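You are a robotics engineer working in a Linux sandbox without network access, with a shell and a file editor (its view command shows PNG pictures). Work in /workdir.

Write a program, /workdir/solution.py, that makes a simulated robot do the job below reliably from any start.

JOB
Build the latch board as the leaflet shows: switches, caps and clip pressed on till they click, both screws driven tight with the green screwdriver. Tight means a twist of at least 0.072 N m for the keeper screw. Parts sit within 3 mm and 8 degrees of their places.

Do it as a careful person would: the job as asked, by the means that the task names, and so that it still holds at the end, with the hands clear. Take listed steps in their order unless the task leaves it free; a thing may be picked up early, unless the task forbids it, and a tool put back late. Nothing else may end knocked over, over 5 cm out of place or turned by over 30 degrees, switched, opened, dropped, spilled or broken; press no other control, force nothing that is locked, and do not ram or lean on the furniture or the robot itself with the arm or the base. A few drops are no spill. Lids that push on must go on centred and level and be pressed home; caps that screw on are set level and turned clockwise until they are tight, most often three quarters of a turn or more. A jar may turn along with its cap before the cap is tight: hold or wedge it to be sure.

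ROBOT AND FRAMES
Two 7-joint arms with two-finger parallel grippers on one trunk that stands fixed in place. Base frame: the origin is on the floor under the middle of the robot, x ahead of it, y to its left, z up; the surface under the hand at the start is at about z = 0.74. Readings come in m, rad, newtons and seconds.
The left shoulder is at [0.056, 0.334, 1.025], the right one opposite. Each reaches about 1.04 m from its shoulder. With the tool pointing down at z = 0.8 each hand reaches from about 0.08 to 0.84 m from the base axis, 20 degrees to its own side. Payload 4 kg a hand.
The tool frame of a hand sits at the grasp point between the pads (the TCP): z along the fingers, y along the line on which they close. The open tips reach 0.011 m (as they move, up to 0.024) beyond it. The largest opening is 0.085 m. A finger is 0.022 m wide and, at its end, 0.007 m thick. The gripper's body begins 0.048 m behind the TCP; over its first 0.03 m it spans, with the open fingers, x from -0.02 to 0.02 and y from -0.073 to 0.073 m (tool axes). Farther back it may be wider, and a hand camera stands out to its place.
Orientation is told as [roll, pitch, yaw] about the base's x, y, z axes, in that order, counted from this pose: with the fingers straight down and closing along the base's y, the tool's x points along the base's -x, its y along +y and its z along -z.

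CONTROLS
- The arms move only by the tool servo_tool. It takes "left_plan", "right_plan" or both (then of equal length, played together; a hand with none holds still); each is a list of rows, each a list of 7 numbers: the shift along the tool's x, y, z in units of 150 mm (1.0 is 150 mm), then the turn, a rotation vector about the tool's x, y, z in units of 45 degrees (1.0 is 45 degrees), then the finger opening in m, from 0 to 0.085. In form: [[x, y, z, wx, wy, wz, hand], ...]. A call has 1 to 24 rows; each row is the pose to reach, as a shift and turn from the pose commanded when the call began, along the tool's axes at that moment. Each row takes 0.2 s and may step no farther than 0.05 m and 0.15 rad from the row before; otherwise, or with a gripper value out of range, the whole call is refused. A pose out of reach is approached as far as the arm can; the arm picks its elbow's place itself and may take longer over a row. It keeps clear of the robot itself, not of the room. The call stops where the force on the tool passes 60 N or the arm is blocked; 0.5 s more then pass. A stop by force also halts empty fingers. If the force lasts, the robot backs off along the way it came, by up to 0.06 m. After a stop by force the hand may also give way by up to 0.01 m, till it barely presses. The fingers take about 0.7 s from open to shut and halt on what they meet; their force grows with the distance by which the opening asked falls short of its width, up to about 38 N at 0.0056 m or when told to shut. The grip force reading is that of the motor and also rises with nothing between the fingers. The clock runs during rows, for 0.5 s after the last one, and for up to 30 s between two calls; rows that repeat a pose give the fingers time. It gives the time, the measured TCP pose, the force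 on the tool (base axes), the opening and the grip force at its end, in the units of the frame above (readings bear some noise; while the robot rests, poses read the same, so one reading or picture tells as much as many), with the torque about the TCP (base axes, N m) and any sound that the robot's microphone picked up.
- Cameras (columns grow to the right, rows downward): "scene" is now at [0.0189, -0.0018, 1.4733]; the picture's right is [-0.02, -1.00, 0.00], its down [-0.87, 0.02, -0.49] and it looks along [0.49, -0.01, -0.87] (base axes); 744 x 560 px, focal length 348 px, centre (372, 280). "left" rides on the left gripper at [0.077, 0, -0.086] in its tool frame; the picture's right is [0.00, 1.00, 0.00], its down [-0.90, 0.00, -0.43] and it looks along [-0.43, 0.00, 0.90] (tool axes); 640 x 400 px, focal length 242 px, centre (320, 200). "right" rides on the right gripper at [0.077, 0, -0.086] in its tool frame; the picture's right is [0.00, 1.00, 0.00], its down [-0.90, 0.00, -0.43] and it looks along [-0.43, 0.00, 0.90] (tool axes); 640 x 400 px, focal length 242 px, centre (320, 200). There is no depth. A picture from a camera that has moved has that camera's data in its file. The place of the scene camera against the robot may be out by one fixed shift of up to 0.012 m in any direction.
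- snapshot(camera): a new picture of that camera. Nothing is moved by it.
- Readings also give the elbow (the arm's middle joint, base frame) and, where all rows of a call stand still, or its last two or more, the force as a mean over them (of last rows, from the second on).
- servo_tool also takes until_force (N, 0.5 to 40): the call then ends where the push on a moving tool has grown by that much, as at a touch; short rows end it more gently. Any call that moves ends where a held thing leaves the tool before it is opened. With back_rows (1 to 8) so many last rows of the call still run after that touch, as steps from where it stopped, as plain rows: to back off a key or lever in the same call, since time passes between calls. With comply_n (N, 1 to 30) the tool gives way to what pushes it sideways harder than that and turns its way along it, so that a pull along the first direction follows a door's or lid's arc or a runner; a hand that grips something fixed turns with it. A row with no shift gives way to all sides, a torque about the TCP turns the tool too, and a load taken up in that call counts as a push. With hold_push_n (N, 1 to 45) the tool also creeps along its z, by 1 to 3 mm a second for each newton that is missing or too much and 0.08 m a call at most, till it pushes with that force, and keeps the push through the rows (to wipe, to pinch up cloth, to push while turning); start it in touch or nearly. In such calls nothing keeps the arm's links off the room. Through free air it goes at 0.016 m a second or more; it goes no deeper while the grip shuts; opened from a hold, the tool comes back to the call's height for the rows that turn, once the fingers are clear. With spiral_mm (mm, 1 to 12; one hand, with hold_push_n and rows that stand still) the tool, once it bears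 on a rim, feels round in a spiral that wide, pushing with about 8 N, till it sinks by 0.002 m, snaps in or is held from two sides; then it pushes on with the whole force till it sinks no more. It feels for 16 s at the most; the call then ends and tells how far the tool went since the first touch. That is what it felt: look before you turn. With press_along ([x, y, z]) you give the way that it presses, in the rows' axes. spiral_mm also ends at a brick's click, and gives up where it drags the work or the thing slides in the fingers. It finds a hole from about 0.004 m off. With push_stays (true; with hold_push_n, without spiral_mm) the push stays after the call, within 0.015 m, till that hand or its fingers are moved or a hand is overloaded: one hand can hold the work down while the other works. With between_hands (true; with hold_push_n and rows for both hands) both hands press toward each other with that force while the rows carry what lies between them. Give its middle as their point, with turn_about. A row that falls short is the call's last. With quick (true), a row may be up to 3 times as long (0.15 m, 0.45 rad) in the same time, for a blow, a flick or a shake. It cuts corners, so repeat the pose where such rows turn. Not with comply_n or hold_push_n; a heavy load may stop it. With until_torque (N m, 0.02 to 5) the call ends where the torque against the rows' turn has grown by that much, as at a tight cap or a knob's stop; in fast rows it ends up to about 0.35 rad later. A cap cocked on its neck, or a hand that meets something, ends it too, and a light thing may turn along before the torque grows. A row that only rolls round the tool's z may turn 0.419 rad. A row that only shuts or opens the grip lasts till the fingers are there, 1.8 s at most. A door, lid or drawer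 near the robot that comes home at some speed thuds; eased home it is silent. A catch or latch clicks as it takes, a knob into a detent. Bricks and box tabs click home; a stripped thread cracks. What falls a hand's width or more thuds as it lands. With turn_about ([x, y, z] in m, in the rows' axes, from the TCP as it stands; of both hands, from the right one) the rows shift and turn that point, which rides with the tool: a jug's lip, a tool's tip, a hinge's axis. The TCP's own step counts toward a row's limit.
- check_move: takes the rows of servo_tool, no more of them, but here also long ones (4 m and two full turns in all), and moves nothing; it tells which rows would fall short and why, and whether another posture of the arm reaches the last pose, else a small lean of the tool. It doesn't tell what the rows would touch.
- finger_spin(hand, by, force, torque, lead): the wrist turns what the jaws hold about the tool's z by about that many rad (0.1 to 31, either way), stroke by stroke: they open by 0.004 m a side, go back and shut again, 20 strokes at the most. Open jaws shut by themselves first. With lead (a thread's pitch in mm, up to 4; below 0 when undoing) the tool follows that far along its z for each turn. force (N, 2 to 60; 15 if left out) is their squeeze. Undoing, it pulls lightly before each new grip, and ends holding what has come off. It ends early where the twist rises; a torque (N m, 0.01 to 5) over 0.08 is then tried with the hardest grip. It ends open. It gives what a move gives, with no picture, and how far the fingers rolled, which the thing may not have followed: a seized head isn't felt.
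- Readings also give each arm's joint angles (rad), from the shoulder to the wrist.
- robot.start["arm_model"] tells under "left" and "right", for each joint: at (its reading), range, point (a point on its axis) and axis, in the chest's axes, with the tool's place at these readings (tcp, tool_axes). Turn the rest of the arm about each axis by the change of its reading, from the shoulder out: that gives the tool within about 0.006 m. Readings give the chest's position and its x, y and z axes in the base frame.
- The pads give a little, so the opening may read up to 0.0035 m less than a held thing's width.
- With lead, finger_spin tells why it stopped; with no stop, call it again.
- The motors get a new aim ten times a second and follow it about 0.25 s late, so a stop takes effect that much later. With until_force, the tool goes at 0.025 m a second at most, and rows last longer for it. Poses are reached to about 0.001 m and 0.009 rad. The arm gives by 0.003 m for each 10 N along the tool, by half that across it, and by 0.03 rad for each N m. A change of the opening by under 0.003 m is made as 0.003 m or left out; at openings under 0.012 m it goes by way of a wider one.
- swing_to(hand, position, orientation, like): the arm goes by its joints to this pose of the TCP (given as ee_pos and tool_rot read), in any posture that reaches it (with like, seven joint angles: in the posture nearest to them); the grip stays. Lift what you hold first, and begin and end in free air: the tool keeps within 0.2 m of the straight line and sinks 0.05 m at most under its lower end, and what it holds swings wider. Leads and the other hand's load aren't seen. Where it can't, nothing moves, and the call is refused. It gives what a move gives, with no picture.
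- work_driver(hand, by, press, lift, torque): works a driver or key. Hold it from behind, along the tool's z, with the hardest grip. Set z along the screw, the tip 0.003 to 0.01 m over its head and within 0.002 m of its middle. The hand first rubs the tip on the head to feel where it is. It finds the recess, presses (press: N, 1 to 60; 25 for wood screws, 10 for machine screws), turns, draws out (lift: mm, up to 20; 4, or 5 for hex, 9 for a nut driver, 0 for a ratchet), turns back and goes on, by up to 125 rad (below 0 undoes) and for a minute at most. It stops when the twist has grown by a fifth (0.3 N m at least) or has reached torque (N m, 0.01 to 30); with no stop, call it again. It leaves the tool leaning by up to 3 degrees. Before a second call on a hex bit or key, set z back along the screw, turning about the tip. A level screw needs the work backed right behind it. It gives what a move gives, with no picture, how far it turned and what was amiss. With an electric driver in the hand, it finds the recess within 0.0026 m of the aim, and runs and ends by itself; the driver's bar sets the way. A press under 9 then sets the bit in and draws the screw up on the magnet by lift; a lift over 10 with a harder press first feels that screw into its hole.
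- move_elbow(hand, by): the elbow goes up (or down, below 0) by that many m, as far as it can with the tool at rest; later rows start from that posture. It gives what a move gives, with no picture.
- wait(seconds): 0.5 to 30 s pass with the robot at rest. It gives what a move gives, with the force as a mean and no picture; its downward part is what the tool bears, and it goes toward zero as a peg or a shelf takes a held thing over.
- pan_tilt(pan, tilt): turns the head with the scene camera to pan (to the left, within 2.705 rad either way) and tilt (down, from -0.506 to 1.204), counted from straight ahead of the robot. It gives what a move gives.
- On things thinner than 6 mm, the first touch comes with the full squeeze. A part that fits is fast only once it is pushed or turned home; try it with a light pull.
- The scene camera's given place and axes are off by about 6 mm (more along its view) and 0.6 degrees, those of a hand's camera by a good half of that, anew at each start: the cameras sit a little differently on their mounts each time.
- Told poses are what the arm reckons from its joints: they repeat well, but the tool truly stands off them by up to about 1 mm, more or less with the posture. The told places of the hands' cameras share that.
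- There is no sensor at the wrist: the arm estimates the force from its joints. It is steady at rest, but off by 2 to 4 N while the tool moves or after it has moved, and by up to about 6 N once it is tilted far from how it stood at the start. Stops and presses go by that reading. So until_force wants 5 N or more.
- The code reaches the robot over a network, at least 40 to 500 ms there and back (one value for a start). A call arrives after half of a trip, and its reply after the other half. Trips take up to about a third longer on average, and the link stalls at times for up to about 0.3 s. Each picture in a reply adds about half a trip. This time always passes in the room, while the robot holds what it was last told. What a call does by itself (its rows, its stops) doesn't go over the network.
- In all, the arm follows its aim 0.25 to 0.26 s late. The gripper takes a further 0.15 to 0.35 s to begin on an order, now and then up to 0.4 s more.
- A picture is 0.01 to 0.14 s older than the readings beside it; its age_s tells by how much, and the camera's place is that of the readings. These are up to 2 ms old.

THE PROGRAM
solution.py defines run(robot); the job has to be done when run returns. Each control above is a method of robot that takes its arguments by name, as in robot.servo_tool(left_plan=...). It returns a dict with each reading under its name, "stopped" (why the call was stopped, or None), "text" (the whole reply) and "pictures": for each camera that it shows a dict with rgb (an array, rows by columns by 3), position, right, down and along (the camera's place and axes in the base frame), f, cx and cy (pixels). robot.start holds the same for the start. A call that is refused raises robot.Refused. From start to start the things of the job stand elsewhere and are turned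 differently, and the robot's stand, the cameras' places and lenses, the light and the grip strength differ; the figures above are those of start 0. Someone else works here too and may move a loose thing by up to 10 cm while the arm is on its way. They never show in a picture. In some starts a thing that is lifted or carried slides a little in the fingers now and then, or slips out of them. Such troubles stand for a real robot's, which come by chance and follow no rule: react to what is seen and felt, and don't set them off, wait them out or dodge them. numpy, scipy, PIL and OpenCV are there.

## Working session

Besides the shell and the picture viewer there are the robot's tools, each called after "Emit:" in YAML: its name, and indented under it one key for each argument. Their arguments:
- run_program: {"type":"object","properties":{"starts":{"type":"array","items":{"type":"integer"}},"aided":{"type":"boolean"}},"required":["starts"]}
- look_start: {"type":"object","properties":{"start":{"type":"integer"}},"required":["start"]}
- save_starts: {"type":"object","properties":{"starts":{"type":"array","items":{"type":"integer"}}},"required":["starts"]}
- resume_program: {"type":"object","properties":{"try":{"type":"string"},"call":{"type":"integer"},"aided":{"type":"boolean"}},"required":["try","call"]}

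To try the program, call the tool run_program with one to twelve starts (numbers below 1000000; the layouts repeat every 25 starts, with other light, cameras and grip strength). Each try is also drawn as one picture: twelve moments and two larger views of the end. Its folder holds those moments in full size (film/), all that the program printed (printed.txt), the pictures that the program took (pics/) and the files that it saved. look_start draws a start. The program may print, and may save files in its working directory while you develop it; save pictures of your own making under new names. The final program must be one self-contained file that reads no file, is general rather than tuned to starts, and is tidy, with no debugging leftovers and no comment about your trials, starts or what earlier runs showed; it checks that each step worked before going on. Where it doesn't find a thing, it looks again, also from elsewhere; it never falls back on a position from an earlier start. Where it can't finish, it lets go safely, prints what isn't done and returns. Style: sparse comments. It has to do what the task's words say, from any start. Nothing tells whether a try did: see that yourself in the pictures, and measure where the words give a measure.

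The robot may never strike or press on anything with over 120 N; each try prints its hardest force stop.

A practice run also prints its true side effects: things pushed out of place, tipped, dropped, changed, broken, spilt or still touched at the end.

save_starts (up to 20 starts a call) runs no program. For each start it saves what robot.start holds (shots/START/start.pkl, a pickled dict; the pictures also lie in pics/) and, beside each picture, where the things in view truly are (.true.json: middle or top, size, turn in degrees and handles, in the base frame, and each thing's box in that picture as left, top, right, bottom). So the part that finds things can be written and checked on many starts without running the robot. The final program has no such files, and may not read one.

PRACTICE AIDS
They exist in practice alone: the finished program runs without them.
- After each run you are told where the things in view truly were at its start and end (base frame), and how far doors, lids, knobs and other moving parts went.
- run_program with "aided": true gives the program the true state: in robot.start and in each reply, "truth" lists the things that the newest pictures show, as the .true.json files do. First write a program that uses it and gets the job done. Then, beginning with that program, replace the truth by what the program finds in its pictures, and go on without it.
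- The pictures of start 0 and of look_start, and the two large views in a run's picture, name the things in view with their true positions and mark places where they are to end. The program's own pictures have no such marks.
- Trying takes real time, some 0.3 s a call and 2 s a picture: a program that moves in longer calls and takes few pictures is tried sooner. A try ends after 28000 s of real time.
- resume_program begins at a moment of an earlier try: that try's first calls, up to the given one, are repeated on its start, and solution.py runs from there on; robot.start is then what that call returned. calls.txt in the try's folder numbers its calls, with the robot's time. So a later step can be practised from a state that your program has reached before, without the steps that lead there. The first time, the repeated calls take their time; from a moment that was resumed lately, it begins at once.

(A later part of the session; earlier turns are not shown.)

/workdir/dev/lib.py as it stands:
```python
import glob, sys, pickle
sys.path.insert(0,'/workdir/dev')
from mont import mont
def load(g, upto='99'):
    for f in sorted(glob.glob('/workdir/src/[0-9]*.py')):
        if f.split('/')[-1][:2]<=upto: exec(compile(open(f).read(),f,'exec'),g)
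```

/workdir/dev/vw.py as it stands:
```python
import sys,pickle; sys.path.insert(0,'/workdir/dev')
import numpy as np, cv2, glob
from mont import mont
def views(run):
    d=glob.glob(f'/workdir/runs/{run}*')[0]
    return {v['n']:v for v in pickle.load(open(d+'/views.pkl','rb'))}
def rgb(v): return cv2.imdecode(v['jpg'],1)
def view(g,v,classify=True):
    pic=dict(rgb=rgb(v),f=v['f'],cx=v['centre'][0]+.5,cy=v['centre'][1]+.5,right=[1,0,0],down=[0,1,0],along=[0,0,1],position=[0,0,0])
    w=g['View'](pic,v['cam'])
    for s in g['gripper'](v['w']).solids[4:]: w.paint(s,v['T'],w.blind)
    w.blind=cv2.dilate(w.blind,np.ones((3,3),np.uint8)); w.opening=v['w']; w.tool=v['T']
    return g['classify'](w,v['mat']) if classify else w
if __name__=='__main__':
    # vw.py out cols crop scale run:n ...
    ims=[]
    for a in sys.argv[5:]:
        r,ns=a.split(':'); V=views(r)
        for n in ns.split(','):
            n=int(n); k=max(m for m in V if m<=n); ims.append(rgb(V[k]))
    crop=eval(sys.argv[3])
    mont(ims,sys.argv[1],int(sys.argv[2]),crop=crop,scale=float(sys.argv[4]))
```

```bash
cd /workdir && sed -n '267,285p;469,660p' runs/048_start133/log.txt | cut -c1-215; cat /tmp/h7.py
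```

```text
 317    643  install  <spring 84,-30>
 317    643   take  spring ..
 317    643    = find (<spring r0 [ 745.5 -165.1] yaw140 s0.97>)
 317    643    = plan <T R w10/22 lean10 roll0 st0.0 ->-1 g[-0.   0.  22.3]>
 319    647    = approach <spring r0 [ 745.  -166.5] yaw150 s0.86>
 319    647    pick  <spring r0 [ 745.  -166.5] yaw150 s0.86> <T R w10/22 lean10 roll0 st0.0 ->-1 g[-0.   0.  22.3]>
 321    652     . r 5 {'until_force': 6} [ 741.4 -164.8  765.7] F [-0.4 -1.6  1.8] Mz0.13 w20.4 stopped in row 5 (right hand): FORCE
 323    655   = take <T R w10/22 lean10 roll0 st0.0 ->-1 g[-0.   0.  22.3]>
 323    655   insert  R <spring 84,-30> [ 612.5 -113.1  758.3][  0.1  -0.1 -90. ]
 325    660    = measure_board (pic325) found 0.557 d[ 0.3 -0.1  0.2] r[ 0.  -0.  -0.1]
 327    663    . r 4 {'until_force': 6} [ 612.8 -117.7  780.8] F [0.5 0.  0.1] Mz0.17 w9.6 
 329    666   inspect  [ 612.8 -113.2  755. ] 0.17 ()
 331    669   = inspect pic331
 331    669   = measure_board (pic331) found 0.56 d[0.  0.4 0.1] r[0.  0.  0.1]
 331    669   bed  <spring 84,-30>
 335    678     . r 8 {'until_force': 6} [ 613.1 -112.7  783.1] F [-1.3 -1.8  1.1] Mz0.17 w0.0 stopped in row 7 (right hand): FORCE
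 335    678    = touch -0.00106
 336    679   = bed -0.00106
 336    679  install  <keeper bar 0,30>
 527   1192  drive  <screw 94,30>
 527   1192   fetch_driver  R
 536   1212     = centre_bit [ -1.5  -0.1 155.5] -> [ -1.6  -0.1 155.8]
 536   1212     = centre_bit [ -1.6  -0.1 155.8] -> [ -1.6  -0.1 155.8]
 536   1212    = true_up found None tip [ -1.6  -0.1 155.8] d[-0.8 -0.  -3.3] r[ 0.2 -0.3 -0. ]
 543   1234   = riding None
 543   1234   = measure_board (pic540 pic543) found 0.477 d[ 0.  -0.9 -0.1] r[ 0.   0.  -0.3]
 543   1234   = measure_board (pic540 pic543) found 0.476 d[-0.  -0.  -0.1] r[-0.  0. -0.]
 543   1234   = measure_board (pic543) found 0.514 d[-0.   0.3  0.3] r[0. 0. 0.]
 543   1234   = measure_board (pic543) found 0.518 d[-0.  -0.   0.2] r[ 0.  0. -0.]
 543   1234   = measure_board (pic540 pic543) found 0.491 d[ 0.  -0.3 -0.1] r[-0.  0. -0.]
 543   1234   = head_lean [ 0. -0. -0.]
 544   1234    = measure_board (pic544) found 0.511 d[-0.  0. -0.] r[0. 0. 0.]
 544   1234   = line_up tip [ -1.6  -0.3 155.8] head [ 673.5 -123.1  778.4]
 547   1247   . r 6 {'until_force': 5} [ 671.3 -123.1  931.6] F [-0.6 -0.9  1.1] Mz0.12 w28.8 stopped in row 6 (right hand): FORCE
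 547   1247   = sunk 0.00255
 548   1252    . r 24 {'hold_push_n': 10, 'until_torque': 0.3} [ 673.9 -123.6  930.1] F [-2.2 -0.4  7.9] Mz0.07 w28.8 
 549   1256    . r 11 {'hold_push_n': 10, 'until_torque': 0.3} [ 672.8 -125.1  930. ] F [-2.7 -1.2  6.2] Mz0.13 w28.8 
 549   1256   = twirl False
 549   1256   = sunk 0.00416
 553   1265    = measure_board (pic553) found 0.519 d[-1.3 -0.2  0.1] r[ 0.   0.  -0.2]
 553   1265   = line_up tip [ -1.6   0.2 155.8] head [ 672.1 -123.3  778.5]
 556   1270   . r 6 {'until_force': 5} [ 670.8 -123.3  930.1] F [-0.6  0.1  1.1] Mz0.03 w28.8 stopped in row 6 (right hand): FORCE
 556   1270   = sunk 0.00418
 557   1277    . r 24 {'hold_push_n': 10, 'until_torque': 0.3} [ 674.4 -123.6  929.8] F [-1.4 -1.4  8.4] Mz0.17 w28.8 
 558   1280    . r 11 {'hold_push_n': 10, 'until_torque': 0.3} [ 672.5 -124.8  929.3] F [-3.1  0.2  9.4] Mz-0.10 w28.8 
 558   1280   = twirl False
 558   1280   = sunk 0.00498
 562   1290    = measure_board (pic562) found 0.534 d[ 0.2 -0.   0.1] r[ 0.  0. -0.]
 562   1290   = line_up tip [ -1.6   0.  155.8] head [ 672.4 -123.4  778.6]
 565   1295   . r 6 {'until_force': 5} [ 670.8 -123.2  932.5] F [-1.3 -1.5  1.7] Mz0.00 w28.8 stopped in row 5 (right hand): FORCE
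 565   1295   = sunk 0.00188
 566   1302    . r 24 {'hold_push_n': 10, 'until_torque': 0.3} [ 674.6 -122.8  932. ] F [-1.8  0.2  8.2] Mz-0.01 w28.8 
 567   1306    . r 11 {'hold_push_n': 10, 'until_torque': 0.3} [ 674.4 -123.8  932.2] F [-0.1  0.1  9.8] Mz0.08 w28.8 
 567   1306   = twirl False
 567   1306   = sunk 0.00214
 571   1315    = measure_board (pic571) found 0.533 d[ 0.  -0.1  0.1] r[ 0.   0.  -0.1]
 571   1315   = line_up tip [ -1.6  -0.1 155.8] head [ 672.4 -123.5  778.7]
 574   1320   . r 6 {'until_force': 5} [ 670.4 -122.7  932.1] F [-0.4  0.3  0.4] Mz0.17 w28.8 stopped in row 5 (right hand): FORCE
 574   1320   = sunk 0.00238
 575   1326    . r 24 {'hold_push_n': 10, 'until_torque': 0.3} [ 674.7 -123.1  931.5] F [-1.3 -0.8  7.8] Mz-0.06 w28.8 
 576   1329    . r 11 {'hold_push_n': 10, 'until_torque': 0.3} [ 674.5 -124.5  931.8] F [-0.8 -0.8  1.2] Mz0.08 w28.8 stopped in row 11 (right hand): the torque grew by the amount asked
 576   1329   = twirl True
 577   1332    . r 11 {'hold_push_n': 10, 'until_torque': 0.22} [ 674.9 -124.9  931.7] F [-1.5 -1.7  8. ] Mz0.11 w28.8 
 577   1332   = twirl False
 577   1332   = sunk 0.00274
 577   1332   withdraw  R <screw 94,30>
 582   1346    = measure_board (pic582) found 0.517 d[ 0.3 -0.2 -0. ] r[0. 0. 0.]
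 582   1346   = line_up tip [ -1.6   0.  155.8] head [ 672.8 -123.6  778.7]
 585   1352   . r 7 {'until_force': 5} [ 672.  -123.   930.1] F [-1.4 -1.5  0.7] Mz0.09 w28.8 stopped in row 7 (right hand): FORCE
 585   1352   = sunk 0.00436
 586   1358    . r 24 {'hold_push_n': 10, 'until_torque': 0.3} [ 674.1 -123.   929.3] F [-4.3 -1.3  9.8] Mz0.07 w28.8 
 587   1361    . r 11 {'hold_push_n': 10, 'until_torque': 0.3} [ 673.8 -123.4  929.2] F [-2.6  0.6  6.5] Mz0.20 w28.8 
 587   1361   = twirl False
 587   1361   = sunk 0.00526
 590   1370  !! drive Trouble the screw does not follow the screwdriver
 590   1370  recover  the screw does not follow the screwdriver
 590   1370  drive  <screw 94,30>
 590   1370   fetch_driver  R
 600   1394     = centre_bit [  0.2   0.5 155.5] -> [  0.7  -0.  155.2]
 600   1394     = centre_bit [  0.7  -0.  155.2] -> [  0.8  -0.1 155.1]
 600   1394    = true_up found None tip [  0.8  -0.1 155.1] d[ 2.3 -0.1 -0.7] r[ 0.2  0.2 -0. ]
 607   1415   = riding None
 607   1415   = measure_board (pic604 pic607) found 0.507 d[ 0.7 -0.4 -0.3] r[-0.  -0.   0.2]
 607   1415   = measure_board (pic604 pic607) found 0.505 d[ 0.   0.  -0.1] r[-0.  0.  0.]
 607   1415   = measure_board (pic607) found 0.55 d[-0.  -0.1 -0.1] r[-0.  0.  0.]
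 607   1415   = measure_board (pic607) found 0.55 d[ 0.  0. -0.] r[-0.  0.  0.]
 607   1415   = measure_board (pic604 pic607) found 0.509 d[0.  0.1 0. ] r[ 0.  0. -0.]
 607   1415   = head_lean [-0.  0. -0.]
 608   1415    = measure_board (pic608) found 0.539 d[ 0. -0.  0.] r[0. 0. 0.]
 608   1415   = line_up tip [  0.8  -0.2 155.1] head [ 673.5 -124.   778.1]
 611   1424   . r 7 {'until_force': 5} [ 673.9 -124.1  929.2] F [ 0.1 -2.9  1.8] Mz0.08 w28.8 stopped in row 5 (right hand): FORCE
 611   1424   = sunk 0.00408
 612   1430    . r 24 {'hold_push_n': 10, 'until_torque': 0.3} [ 673.  -124.2  928. ] F [-2.4 -2.3  9. ] Mz-0.06 w28.8 
 613   1435    . r 11 {'hold_push_n': 10, 'until_torque': 0.3} [ 673.3 -123.6  927.5] F [-2.  -1.1  7.7] Mz0.05 w28.8 
 613   1435   = twirl False
 613   1435   = sunk 0.00578
 617   1444    = measure_board (pic617) found 0.51 d[-1.3  0.4 -0. ] r[-0.   0.  -0.1]
 617   1444   = line_up tip [  0.8  -0.2 155.1] head [ 672.2 -123.5  778.1]
 620   1450   . r 7 {'until_force': 5} [ 673.  -123.3  927.6] F [-0.4 -1.2  1.1] Mz-0.03 w28.8 stopped in row 6 (right hand): FORCE
 620   1450   = sunk 0.00565
 621   1458    . r 24 {'hold_push_n': 10, 'until_torque': 0.3} [ 671.5 -123.7  927.2] F [-0.3 -1.3  9.6] Mz0.10 w28.8 
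 622   1462    . r 11 {'hold_push_n': 10, 'until_torque': 0.3} [ 672.  -122.8  927. ] F [-0.4 -3.   8.1] Mz0.09 w28.8 
 622   1462   = twirl False
 622   1462   = sunk 0.00624
 626   1471    = measure_board (pic626) found 0.514 d[0.3 0.1 0.2] r[ 0.   0.  -0.1]
 626   1471   = line_up tip [  0.8  -0.1 155.1] head [ 672.5 -123.4  778.3]
 629   1477   . r 8 {'until_force': 5} [ 673.2 -124.1  927. ] F [-0.5 -1.7  1. ] Mz0.03 w28.8 stopped in row 8 (right hand): FORCE
 629   1477   = sunk 0.00645
 630   1484    . r 24 {'hold_push_n': 10, 'until_torque': 0.3} [ 672.5 -123.6  926.5] F [-1.1 -2.3  8.5] Mz0.09 w28.8 
 631   1488    . r 11 {'hold_push_n': 10, 'until_torque': 0.3} [ 673.1 -122.6  926.5] F [-2.3 -2.9  8.2] Mz0.11 w28.8 
 631   1488   = twirl False
 631   1488   = sunk 0.00696
 635   1497    = measure_board (pic635) found 0.542 d[-0.   0.4  0.3] r[ 0.   0.  -0.1]
 635   1497   = line_up tip [  0.8  -0.1 155.1] head [ 672.5 -123.   778.6]
 638   1503   . r 8 {'until_force': 5} [ 673.4 -123.6  926.6] F [-0.6 -0.9  0.3] Mz0.06 w28.8 stopped in row 8 (right hand): FORCE
 638   1503   = sunk 0.00711
 639   1509    . r 24 {'hold_push_n': 10, 'until_torque': 0.3} [ 672.4 -123.6  925.8] F [-2.  -3.3  9.5] Mz0.11 w28.8 
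 640   1512    . r 11 {'hold_push_n': 10, 'until_torque': 0.3} [ 672.9 -122.7  925.8] F [-1.2 -1.2  6.9] Mz0.07 w28.8 
 640   1512   = twirl False
 640   1512   = sunk 0.00791
 644   1522    = measure_board (pic644) found 0.541 d[-0.  -0.1 -0.2] r[-0. -0.  0.]
 644   1522   = line_up tip [  0.8  -0.4 155.1] head [ 672.5 -123.1  778.4]
 647   1528   . r 8 {'until_force': 5} [ 673.4 -123.   925.9] F [-0.8 -1.3  0.5] Mz0.04 w28.8 stopped in row 8 (right hand): FORCE
 647   1528   = sunk 0.00761
 648   1530    . r 24 {'hold_push_n': 10, 'until_torque': 0.3} [ 673.9 -123.8  925.5] F [ 0.  -0.7  0.8] Mz0.14 w28.8 stopped in row 7 (right hand): the torque grew by the amount asked
 648   1530   = twirl True
 649   1532    . r 11 {'hold_push_n': 10, 'until_torque': 0.22} [ 673.7 -123.7  925.5] F [-0.6 -0.9 -0.6] Mz0.28 w28.8 stopped in row 4 (right hand): the torque grew by the amount asked
 649   1532   = twirl True
 650   1534    . r 11 {'hold_push_n': 10, 'until_torque': 0.22} [ 673.6 -123.8  925.5] F [-0.2 -1.3 -0.3] Mz0.04 w28.8 stopped in row 5 (right hand): the torque grew by the amount asked
 650   1534   = twirl True
 650   1534   = sunk 0.008
 650   1534   withdraw  R <screw 94,30>
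 654   1543  = drive 
 654   1543  return_driver 
 654   1543   hand_over  R
 659   1555    = measure_driver found None tip [  0.5  -0.3 154.2] d[-0.2  0.1 -0.9] r[-0.1  0.3  0. ]
 660   1562    . l 20 {'until_force': 10} [497.8  -4.  867.4] F [3.5 0.7 2.1] Mz-0.18 w54.9 
 660   1562    seize  L 1
 662   1565    = seize [0. 0. 0.][0. 0. 0.]
 666   1569    = measure_driver found None tip [113.4  -0.8   5.6] d[-1.3 -0.6  2.5] r[ 0.  -1.2 -0.2]
 666   1569   set_aside  L
 666   1569    lay_down  L [416.9   0.  752.9][0. 4. 0.] 0 0.02
 667   1572     . r 0 {'hand': 'right', 'by': 0.045541455820930936} [497.1 -86.9 947. ] F [-0.6 -1.9 -0.7] Mz0.06 w54.9 
 672   1585     . l 6 {'until_force': 6} [411.2  -0.2 764.6] F [ 1.4 -0.3  1.2] Mz-0.04 w26.7 stopped in row 6 (left hand): FORCE
 675   1590    lose  <screwdriver r0 [423.1   0. ] yaw0 s1.00>
 675   1590     search  screwdriver [423.1   0.  752.5] (0.26 0.2 0.26)
 675   1590      inspect  [423.1   0.  752.5] 0.26 ()
 677   1593      = inspect pic677
 677   1593     = search True
 677   1593   = find (<screwdriver r0 [424.7  -1.1] yaw0 s0.89>)
 677   1593   lose  <screwdriver r0 [424.7  -1.1] yaw0 s0.89>
 677   1593    search  screwdriver [424.7  -1.1 752.5] (0.26 0.2 0.26)
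 677   1593     inspect  [424.7  -1.1 752.5] 0.26 ()
 679   1596     = inspect pic679
 679   1596    = search True
 679   1596   = find (<screwdriver r0 [425.   -1.4] yaw0 s0.90>)
 679   1596   take  screwdriver ([ 498.5 -276.   752.9][ -3.6   2.9 102.2])
 679   1596    = find (<screwdriver r0 [425.   -1.4] yaw0 s0.90>)
 679   1596    = plan <T R w25/37 lean4 roll0 st0.0 ->-1 g[ 0.   0.  12.3]>
 683   1609    = approach <screwdriver r0 [425.4  -1.2] yaw0 s0.80>
 683   1609    pick  <screwdriver r0 [425.4  -1.2] yaw0 s0.80> <T R w25/37 lean4 roll0 st0.0 ->-1 g[ 0.   0.  12.3]>
 685   1614     . r 6 {'until_force': 6} [414.   -1.4 763.6] F [ 0.1 -0.3  1.5] Mz0.05 w36.9 stopped in row 5 (right hand): FORCE
 687   1617   = take <T R w25/37 lean4 roll0 st0.0 ->-1 g[ 0.   0.  12.3]>
 687   1617   lay_down  R [ 498.5 -276.   752.9][ -3.6   2.9 102.2] 0
 689   1624    . r 6 {'until_force': 6} [ 499.1 -281.4  764.9] F [-3.2 -0.5  2.4] Mz0.12 w27.3 stopped in row 6 (right hand): FORCE
 692   1628   = find (<screwdriver r0 [ 497.2 -269.9] yaw102 s0.80>)
 692   1628   lose  <screwdriver r0 [ 497.2 -269.9] yaw102 s0.80>
 692   1628    search  screwdriver [ 497.2 -269.9  752.5] (0.26 0.2 0.26)
 692   1628     inspect  [ 497.2 -269.9  752.5] 0.26 ()
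 694   1631     = inspect pic694
 694   1631    = search True
 694   1631   = find (<screwdriver r0 [ 497.4 -270.6] yaw103 s0.86>)
 694   1631  settle_board 
 694   1631   inspect  [645.2 -28.5 750. ] 0.2
 696   1636   = inspect pic696
 696   1636   inspect  [645.2 -28.5 750. ] 0.2 (pic696)
 699   1645   = inspect pic699
 699   1645   = riding None
 699   1645   = measure_board (pic696 pic699) found 0.536 d[ 0.   0.  -0.4] r[ 0.   0.  -0.1]
 699   1645  install  <spring 84,-30>
 699   1645   inspect  [ 612.4 -113.   754.6] 0.17 ()
 703   1659   = inspect pic703
 703   1659   = measure_board (pic703) found 0.513 d[ 0.1 -0.1  0.4] r[ 0. -0. -0.]
 703   1659   bed  <spring 84,-30>
 707   1669     . r 8 {'until_force': 6} [ 612.7 -113.2  777. ] F [-0.1  0.4  3.4] Mz0.00 w0.0 stopped in row 8 (right hand): FORCE
 707   1669    = touch -0.00707
 708   1670   = bed -0.00707
 708   1670   inspect  [ 612.6 -113.1  755. ] 0.17 (pic703)
 710   1674   = inspect pic710
 710   1674   = measure_board (pic710) found 0.58 d[-0.1  0.6  0.1] r[ 0.  0. -0.]
 710   1674   bed  <spring 84,-30>
 714   1684     . r 8 {'until_force': 6} [ 612.2 -113.   777.2] F [-1.4 -1.4  2. ] Mz0.22 w0.0 
 714   1684    = touch -0.00698
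 715   1686   = bed -0.00698
 715   1686   retrieve  spring [ 612.6 -113.1  755. ]
 715   1686    search  spring [ 612.6 -113.1  755. ] (0.26 0.2)
 715   1686     inspect  [ 612.6 -113.1  755. ] 0.26 ()
 717   1690     = inspect pic717
 717   1690    = search True
 717   1690   = retrieve True
 717   1690  !! install Trouble the spring was not on its seat
 717   1690  recover  the spring was not on its seat
 717   1690  install  <spring 84,-30>
 717   1690   take  spring ..
 717   1690    = find (<spring r0 [ 513.2 -246.3] yaw158 s0.85>)
 717   1690    = plan None
 717   1690    lose  <spring r0 [ 513.2 -246.3] yaw158 s0.85>
 717   1690     search  spring [ 513.2 -246.3  744.9] (0.26 0.2 0.26)
 717   1690      inspect  [ 513.2 -246.3  744.9] 0.26 ()
 719   1693      = inspect pic719
 719   1693     = search True
import sys; sys.path.insert(0,'dev')
from lib import *; load(globals())
from vw import *
ims=[]
run=sys.argv[1]; V=views(run)
for n in map(int,sys.argv[2].split(',')):
    v=V[max(k for k in V if k<=n)]; w=view(globals(),v,False); Pv=v['board']@at(*eval(sys.argv[3]))
    R=int(sys.argv[4]) if len(sys.argv)>4 else 66
    S=400/(2*R);c=w.pixels(Pv[:3,3]); im=cv2.getRectSubPix(rgb(v),(2*R,2*R),tuple(map(float,c)))
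    im=cv2.resize(im,None,fx=S,fy=S,interpolation=cv2.INTER_CUBIC); cv2.putText(im,str(v['n']),(2,14),0,0.5,(255,0,0),1); ims.append(im)
mont(ims,'/tmp/a.png',4)
```

```bash
cd /workdir && python - <<'EOF'
import pickle
V=pickle.load(open('runs/048_start133/views.pkl','rb'))
print([(v['n'],v['arm'][0]) for v in V if 325<=v['n']<=720])
EOF
python /tmp/h7.py 048_start133 331,350,372,380,402,436,480,523,543,582,607,644 "(84,-30,5)" 60 2>&1 | tail -3; sed -n '363,468p' runs/048_start133/log.txt | cut -c1-200 | grep -v -E "= twirl|line_up"
```

```text
[(325, 'r'), (331, 'r'), (340, 'l'), (346, 'l'), (351, 'l'), (355, 'r'), (358, 'l'), (364, 'l'), (373, 'l'), (382, 'r'), (384, 'r'), (390, 'r'), (399, 'r'), (406, 'r'), (411, 'l'), (416, 'l'), (420, 'l'), (421, 'r'), (427, 'l'), (428, 'r'), (430, 'l'), (432, 'l'), (434, 'l'), (439, 'r'), (442, 'r'), (443, 'r'), (450, 'r'), (453, 'r'), (462, 'r'), (471, 'r'), (480, 'r'), (489, 'r'), (498, 'r'), (507, 'r'), (516, 'r'), (525, 'r'), (532, 'l'), (534, 'l'), (536, 'l'), (540, 'r'), (543, 'r'), (544, 'r'), (553, 'r'), (562, 'r'), (571, 'r'), (579, 'r'), (582, 'r'), (596, 'l'), (598, 'l'), (600, 'l'), (604, 'r'), (607, 'r'), (608, 'r'), (617, 'r'), (626, 'r'), (635, 'r'), (644, 'r'), (652, 'r'), (658, 'l'), (659, 'r'), (665, 'l'), (666, 'r'), (677, 'l'), (679, 'l'), (683, 'r'), (694, 'r'), (696, 'r'), (699, 'l'), (703, 'r'), (710, 'r'), (717, 'r'), (719, 'r')]
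 406    870  drive  <screw -94,30>
 406    870   fetch_driver  R
 406    870    take  screwdriver ([500.   0. 860.][-35.2  35.2  84.9]) L
 406    870     = find (<screwdriver r0 [ 497.2 -269.9] yaw102 s0.88>)
 406    870     = plan <T L w25/37 lean9 roll0 st0.8 ->-1 g[ 0.   0.  13.2]>
 411    886     = approach <screwdriver r0 [ 496.8 -268.4] yaw102 s0.83>
 411    886     pick  <screwdriver r0 [ 496.8 -268.4] yaw102 s0.83> <T L w25/37 lean9 roll0 st0.8 ->-1 g[ 0.   0.  13.2]>
 413    891      . l 6 {'until_force': 6} [ 499.3 -278.9  764.2] F [ 1.4 -0.3  4.5] Mz0.06 w37.2 
 415    895    = take <T L w25/37 lean9 roll0 st0.8 ->-1 g[ 0.   0.  13.2]>
 416    895    = measure_hold pic416 ok True d[-2.8  0.3  2.4] r[ 0.  -1.3  0.3]
 416    895    hand_over  L
 421    905     = measure_driver found None tip [111.4   0.6   6.4] d[-0.1 -0.2 -0.5] r[-0.   0.3 -0.1]
 422    911     . r 18 {'until_force': 10} [497.8 -33.6 893.3] F [-0.5 -0.4 -0.5] Mz0.00 w55.2 
 422    911     seize  R 8
 424    915     = seize [0. 0. 0.][0. 0. 0.]
 428    919     = measure_driver found None tip [ -1.2  -3.6 157.4] d[-0.5 -3.6  2.9] r[ 1.1 -0.2 -0. ]
 434    930     = centre_bit [ -0.7  -4.4 157.4] -> [ -0.8  -4.6 159. ]
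 434    930     = centre_bit [ -0.8  -4.6 159. ] -> [ -0.8  -4.6 159. ]
 434    930    = true_up found None tip [ -0.8  -4.6 159. ] d[ 0.4 -1.1  1.6] r[ 0.3 -0.   0. ]
 442    953   = riding None
 442    953   = measure_board (pic439 pic442) found 0.448 d[-0.7  0.4 -0. ] r[-0.  -0.   0.4]
 442    953   = measure_board (pic439 pic442) found 0.446 d[-0.  0.  0.] r[-0. -0.  0.]
 442    953   = measure_board (pic442) found 0.531 d[-0.   0.1  0. ] r[-0.  0. -0.]
 442    953   = measure_board (pic442) found 0.532 d[-0.  0.  0.] r[-0.  0.  0.]
 442    953   = measure_board (pic439 pic442) found 0.445 d[ 0.  -0.1  0. ] r[-0. -0.  0.]
 442    953   = head_lean [ 0. -0.  0.]
 443    953    = measure_board (pic443) found 0.523 d[-0.1  0.  -0. ] r[-0.  0. -0.]
 446    968   . r 6 {'until_force': 5} [652.1  57.1 931. ] F [-1.4 -1.2  0.2] Mz-0.08 w29.1 stopped in row 6 (right hand): FORCE
 446    968   = sunk 0.0049
 447    972    . r 24 {'hold_push_n': 10, 'until_torque': 0.3} [656.2  56.5 931.3] F [-0.9 -1.5  1.4] Mz0.12 w29.1 stopped in row 10 (right hand): the torque grew by the amount asked
 448    976    . r 11 {'hold_push_n': 10, 'until_torque': 0.22} [657.8  54.4 931.3] F [-3.4  0.   9.9] Mz0.09 w29.1 
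 448    976   = sunk 0.00498
 448    976   withdraw  R <screw -94,30>
 453    986    = measure_board (pic453) found 0.535 d[ 0.7 -0.6  0.2] r[-0.  0. -0.]
 456    991   . r 6 {'until_force': 5} [652.6  55.1 931.7] F [1.  0.  0.8] Mz0.02 w28.8 stopped in row 6 (right hand): FORCE
 456    991   = sunk 0.00432
 457    998    . r 24 {'hold_push_n': 10, 'until_torque': 0.3} [655.8  49.7 930. ] F [-1.6 -1.9  9.2] Mz0.07 w28.8 
 458   1001    . r 11 {'hold_push_n': 10, 'until_torque': 0.3} [652.6  52.1 929.8] F [-3.2 -3.5  9.6] Mz0.00 w28.8 
 458   1001   = sunk 0.00581
 462   1011    = measure_board (pic462) found 0.548 d[ 0.1  0.4 -0.2] r[ 0.  -0.  -0.1]
 465   1016   . r 7 {'until_force': 5} [653.1  55.6 930.1] F [ 0.3 -0.8 -0.1] Mz0.06 w28.8 stopped in row 7 (right hand): FORCE
 465   1016   = sunk 0.00579
 466   1024    . r 24 {'hold_push_n': 10, 'until_torque': 0.3} [655.   51.4 929.4] F [-1.9 -2.2  7.5] Mz0.21 w28.8 
 467   1027    . r 11 {'hold_push_n': 10, 'until_torque': 0.3} [652.4  52.6 929.1] F [-2.5 -2.6  9.3] Mz0.08 w28.8 
 467   1027   = sunk 0.00637
 471   1036    = measure_board (pic471) found 0.551 d[ 0.  -0.2  0.3] r[-0.   0.   0.1]
 474   1042   . r 7 {'until_force': 5} [653.1  55.2 930.5] F [ 0.4 -0.4  0.7] Mz0.06 w28.8 stopped in row 6 (right hand): FORCE
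 474   1042   = sunk 0.00563
 475   1048    . r 24 {'hold_push_n': 10, 'until_torque': 0.3} [655.4  51.5 929. ] F [-2.8 -2.8  9.7] Mz0.12 w28.8 
 476   1052    . r 11 {'hold_push_n': 10, 'until_torque': 0.3} [653.7  52.6 928.6] F [-1.2 -4.   8.7] Mz0.14 w28.8 
 476   1052   = sunk 0.00725
 480   1061    = measure_board (pic480) found 0.535 d[ 0.1  0.3 -0.3] r[ 0.  -0.  -0.1]
 483   1067   . r 8 {'until_force': 5} [653.4  54.4 929. ] F [-0.4  0.4  1. ] Mz-0.11 w28.8 stopped in row 8 (right hand): FORCE
 483   1067   = sunk 0.00678
 484   1077    . r 24 {'hold_push_n': 10, 'until_torque': 0.3} [656.5  50.7 928.4] F [-3.6 -3.4  8.5] Mz0.03 w28.8 
 485   1081    . r 11 {'hold_push_n': 10, 'until_torque': 0.3} [653.1  51.9 928.1] F [-3.6 -3.6  8.6] Mz0.09 w28.8 
 485   1081   = sunk 0.00735
 489   1091    = measure_board (pic489) found 0.546 d[ 0.2  0.3 -0. ] r[0. 0. 0.]
 492   1097   . r 8 {'until_force': 5} [653.   54.1 927. ] F [-1.1 -0.3  1.1] Mz0.09 w28.8 stopped in row 8 (right hand): FORCE
 492   1097   = sunk 0.00876
 493   1103    . r 24 {'hold_push_n': 10, 'until_torque': 0.3} [656.3  53.7 926.6] F [-3.1 -0.8  9. ] Mz-0.10 w28.8 
 494   1107    . r 11 {'hold_push_n': 10, 'until_torque': 0.3} [654.3  52.7 925.9] F [-2.3 -2.3  9.4] Mz0.19 w28.8 
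 494   1107   = sunk 0.00986
 498   1117    = measure_board (pic498) found 0.536 d[0.3 0.4 0.1] r[-0.   0.  -0.1]
 501   1123   . r 9 {'until_force': 5} [653.4  54.1 926. ] F [-0.3 -1.6  1.9] Mz0.10 w28.8 stopped in row 8 (right hand): FORCE
 501   1123   = sunk 0.00983
 502   1128    . r 24 {'hold_push_n': 10, 'until_torque': 0.3} [657.5  53.5 925.9] F [-3.6 -3.4  9.1] Mz0.09 w28.8 
 503   1132    . r 11 {'hold_push_n': 10, 'until_torque': 0.3} [655.7  53.  925.5] F [-2.3 -4.2  8.4] Mz0.06 w28.8 
 503   1132   = sunk 0.0106
 507   1141    = measure_board (pic507) found 0.531 d[-0.6  0.1 -0.3] r[ 0.  -0.   0.1]
 510   1147   . r 9 {'until_force': 5} [653.8  54.  925.5] F [-0.5 -0.6  1.3] Mz0.06 w28.8 stopped in row 9 (right hand): FORCE
 510   1147   = sunk 0.0101
 511   1153    . r 24 {'hold_push_n': 10, 'until_torque': 0.3} [656.6  54.  925.1] F [-2.8 -3.9  7.8] Mz0.16 w28.8 
 512   1156    . r 11 {'hold_push_n': 10, 'until_torque': 0.3} [655.3  53.2 924.9] F [-2.9 -2.7  8.7] Mz-0.04 w28.8 
 512   1156   = sunk 0.0108
 516   1166    = measure_board (pic516) found 0.524 d[-0.9 -0.4  0.1] r[-0.   0.   0.2]
 519   1172   . r 9 {'until_force': 5} [652.7  53.8 924.5] F [-0.7  0.7  1.7] Mz0.06 w28.8 stopped in row 9 (right hand): FORCE
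 519   1172   = sunk 0.0111
 520   1178    . r 24 {'hold_push_n': 10, 'until_torque': 0.3} [655.9  53.5 924.6] F [-2.4 -1.9  9.9] Mz0.26 w28.8 
 521   1181    . r 11 {'hold_push_n': 10, 'until_torque': 0.3} [655.   53.  924.5] F [-2.  -1.4  1.7] Mz0.04 w28.8 stopped in row 7 (right hand): the torque grew by the amount asked
 522   1182    . r 11 {'hold_push_n': 10, 'until_torque': 0.22} [655.9  52.6 924.6] F [-2.  -1.2  0.1] Mz-0.02 w28.8 stopped in row 4 (right hand): the torque grew by the amount asked
 523   1184    . r 11 {'hold_push_n': 10, 'until_torque': 0.22} [656.6  52.8 924.6] F [-0.6 -0.5 -1.6] Mz0.05 w28.8 stopped in row 4 (right hand): the torque grew by the amount asked
 523   1184   = sunk 0.0113
 523   1184   withdraw  R <screw -94,30>
 527   1192  = drive 
```

View /tmp/a.png

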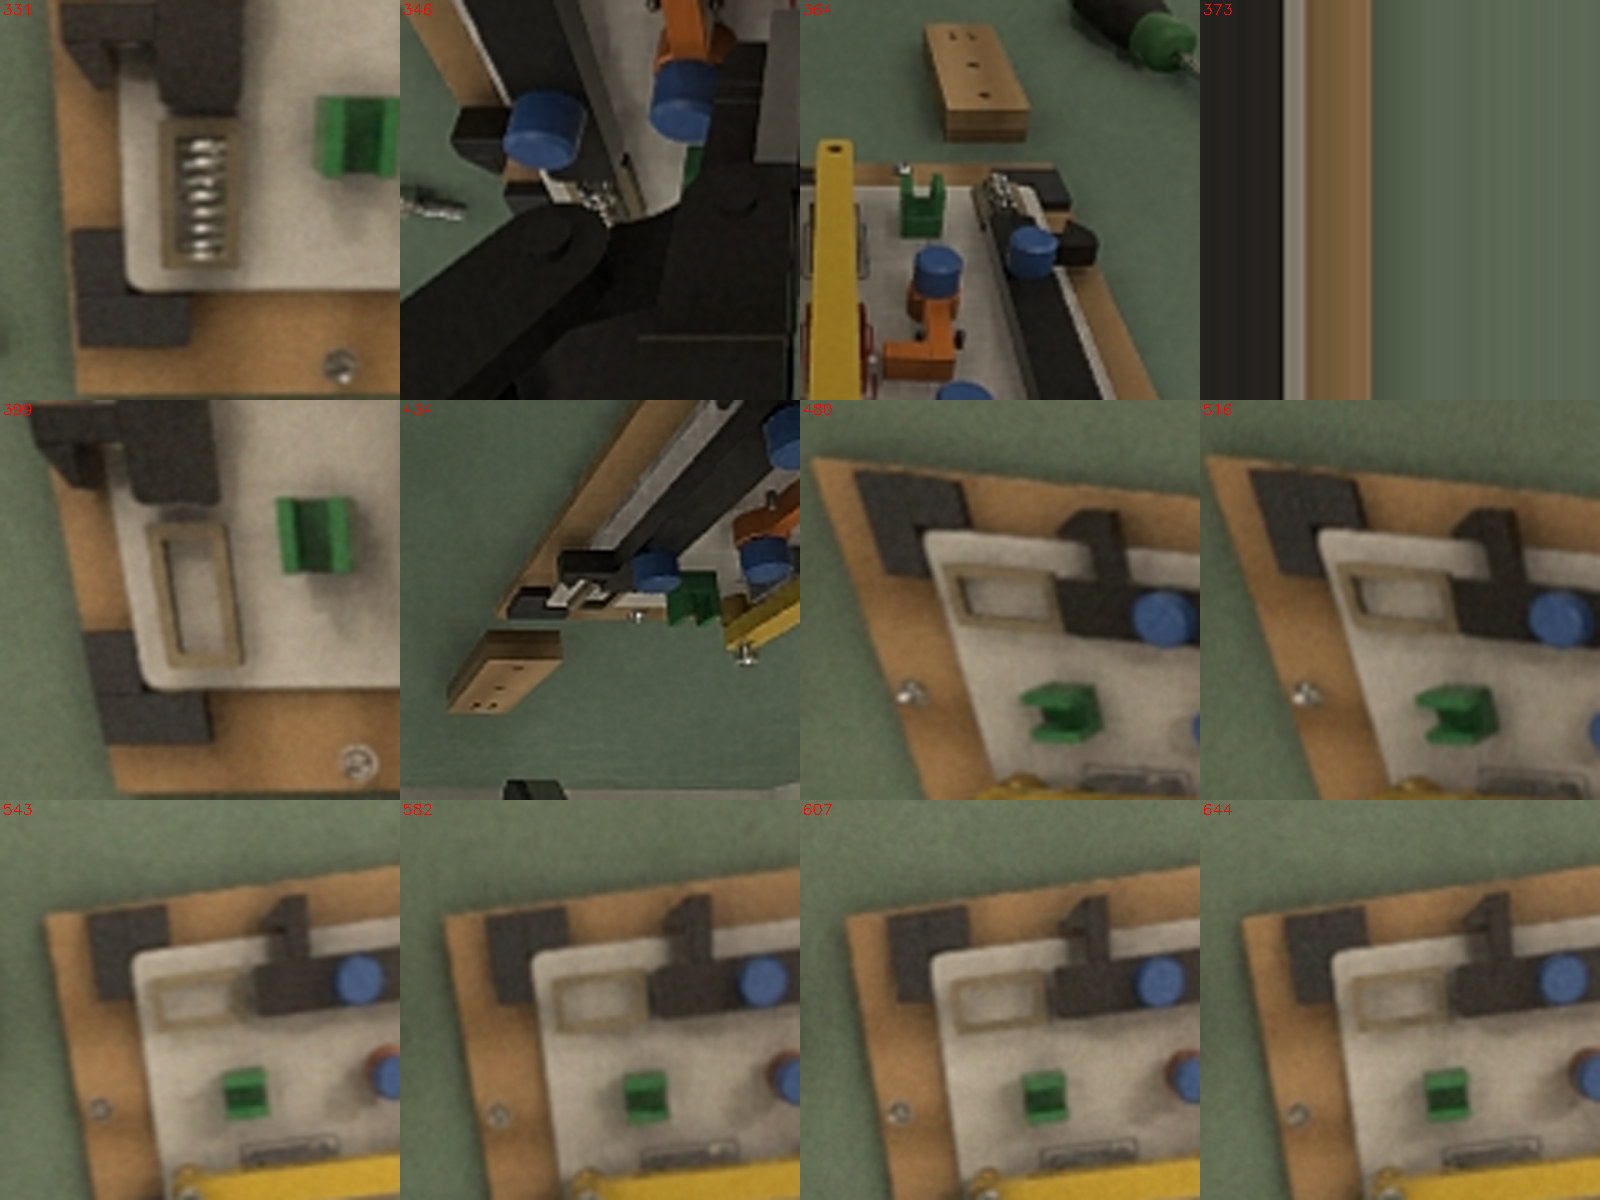

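```bash
cd /workdir && sed -n '300,362p' runs/048_start133/log.txt | cut -c1-220; python /tmp/h7.py 048_start133 364,382,384,390,399,406,411,416 "(150,-80,0)" 170
```

```text
 351    710  install  <screw -94,30>
 351    710   align_bar  <keeper bar 0,30>
 351    710    inspect  [673.4 -29.4 761.4] 0.19 ()
 355    723    = inspect pic355
 355    723    = measure_board (pic355) found 0.447 d[-0.3  0.7 -0.3] r[ 0.  -0.   0.1]
 355    723    = find_bar pic355 [0.5 0.5 0.6][ 0.  -0.1 -0.5] 0.76
 355    723   take  screw ..
 355    723    = find (<screw r0 [ 556.9 -142. ] yaw144 s0.98> <screw r0 [ 753.7 -319. ] yaw166 s0.92>)
 355    723    = plan <T L w8/20 lean6 roll0 st0.6 ->-1 g[-6.5  0.  22.4]>
 358    734    = approach <screw r0 [ 556.8 -142.2] yaw136 s0.87>
 358    734    pick  <screw r0 [ 556.8 -142.2] yaw136 s0.87> <T L w8/20 lean6 roll0 st0.9 ->-1 g[-6.5  0.  22.4]>
 360    738     . l 5 {'until_force': 6} [ 544.8 -131.1  765.2] F [ 0.9 -1.9  1.8] Mz0.19 w17.1 stopped in row 5 (left hand): FORCE
 362    742   = take <T L w8/20 lean6 roll0 st0.9 ->-1 g[-6.5  0.  22.4]>
 362    742   insert  L <screw -94,30> [673.1  65.3 774.1][  0.1  -0.1 -90. ]
 364    748    = measure_hold pic364 ok True d[-0.2  0.6 -0. ] r[-0.   0.1 -0.2]
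 364    748    = measure_board (pic364) found 0.579 d[ 0.4 -0.1 -0.1] r[ 0.  -0.  -0.2]
 364    748    thread_bar  L <screw -94,30> pic364 [674.1  84.4 788. ][ 80.1 -80.7  61.5]
 366    752     . l 5 {'until_force': 5} [675.1  83.6 793.1] F [3.6 0.2 2.6] Mz-0.24 w8.7 
 367    753    = thread_bar [674.1  84.4 788. ][ 80.1 -80.7  61.5]
 368    755    . l 5 {'until_force': 6} [673.9  83.4 787.2] F [ 0.9 -1.4  3.8] Mz-0.12 w8.7 
 369    772    . l 3 {'hold_push_n': 5, 'spiral_mm': 3} [672.7  84.1 786.7] F [-0.4  1.5  7.2] Mz-0.37 w8.7 the left tool went since the first touch: [-0.0009, 0.0004, -0.0004]
 371    776   inspect  [673.5  65.2 774. ] 0.17 ()
 373    780   = inspect pic373
 373    780   = measure_board (pic373) found 0.771 d[ 0.1 -0.3  0.2] r[ 0.  -0.   0.2]
 373    780   sound  <screw -94,30>
 377    792     . l 8 {'until_force': 6} [674.1  64.6 801.9] F [ 0.8 -1.8  1.7] Mz0.10 w0.0 stopped in row 7 (left hand): FORCE
 377    792    = touch -0.000686
 378    793   = sound -0.000686
 378    793  install  <screw 94,30>
 378    793   align_bar  <keeper bar 0,30>
 378    793    inspect  [673.7 -29.  761.2] 0.19 ()
 382    804    = inspect pic382
 382    804    = measure_board (pic382) found 0.456 d[ 0.2  0.1 -0.2] r[ 0.  -0.   0.2]
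 382    804    = find_bar pic382 [0.  0.1 0.4][ 0.   0.  -0.2] 0.76
 382    804   take  screw ..
 382    804    = find (<screw r0 [ 753.7 -319. ] yaw166 s0.92>)
 382    804    = plan <T R w8/20 lean1 roll0 st0.5 ->-1 g[-6.5  0.  20.9]>
 384    809    = approach <screw r0 [ 754.1 -319.5] yaw167 s0.91>
 384    809    pick  <screw r0 [ 754.1 -319.5] yaw167 s0.91> <T R w8/20 lean1 roll0 st0.5 ->-1 g[-6.5  0.  20.9]>
 386    814     . r 6 {'until_force': 6} [ 739.7 -316.   764.4] F [-1.  -0.9  1.8] Mz0.08 w19.5 stopped in row 6 (right hand): FORCE
 388    817   = take <T R w8/20 lean1 roll0 st0.5 ->-1 g[-6.5  0.  20.9]>
 388    817   insert  R <screw 94,30> [ 674.2 -122.9  773.9][ 0.1  0.1 90.2]
 390    822    = measure_hold pic390 ok True d[-0.8 -0.3 -0.1] r[-0.   0.2 -0.4]
 390    822    = measure_board (pic390) found 0.469 d[ 0.2 -0.4 -0. ] r[ 0.   0.  -0.2]
 390    822    thread_bar  R <screw 94,30> pic390 [ 674.7 -142.6  786.7][-77.  -76.4 -63.9]
 392    826     . r 5 {'until_force': 5} [ 674.3 -142.2  791.6] F [-0.6  0.1 -0.2] Mz-0.05 w9.3 
 393    827    = thread_bar [ 674.7 -142.6  786.7][-77.  -76.4 -63.9]
 394    829    . r 5 {'until_force': 6} [ 674.1 -142.7  785.5] F [-2.3 -1.3  3.4] Mz0.15 w8.7 
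 395    846    . r 3 {'hold_push_n': 5, 'spiral_mm': 3} [ 671.2 -142.1  785.3] F [-2.4 -1.   3.1] Mz-0.05 w8.7 the right tool went since the first touch: [-0.0028, 0.0005, -0.0004]
 397    850   inspect  [ 674.3 -123.4  773.9] 0.17 ()
 399    855   = inspect pic399
 399    855   = measure_board (pic399) found 0.558 d[-1.5  0.5  0.1] r[0.  0.  0.2]
 399    855   sound  <screw 94,30>
 403    864     . r 8 {'until_force': 6} [ 674.2 -123.6  801.9] F [-2.7 -1.1  1.9] Mz0.10 w0.0 stopped in row 7 (right hand): FORCE
 403    864    = touch -0.000574
 404    866   = sound -0.000574
 404    866  = find (<screwdriver r0 [ 497.4 -268.6] yaw102 s0.82>)
 404    866  lose  <screwdriver r0 [ 497.4 -268.6] yaw102 s0.82>
 404    866   search  screwdriver [ 497.4 -268.6  752.5] (0.26 0.2 0.26)
 404    866    inspect  [ 497.4 -268.6  752.5] 0.26 ()
 406    870    = inspect pic406
 406    870   = search True
 406    870  = find (<screwdriver r0 [ 497.2 -269.9] yaw102 s0.88>)
```

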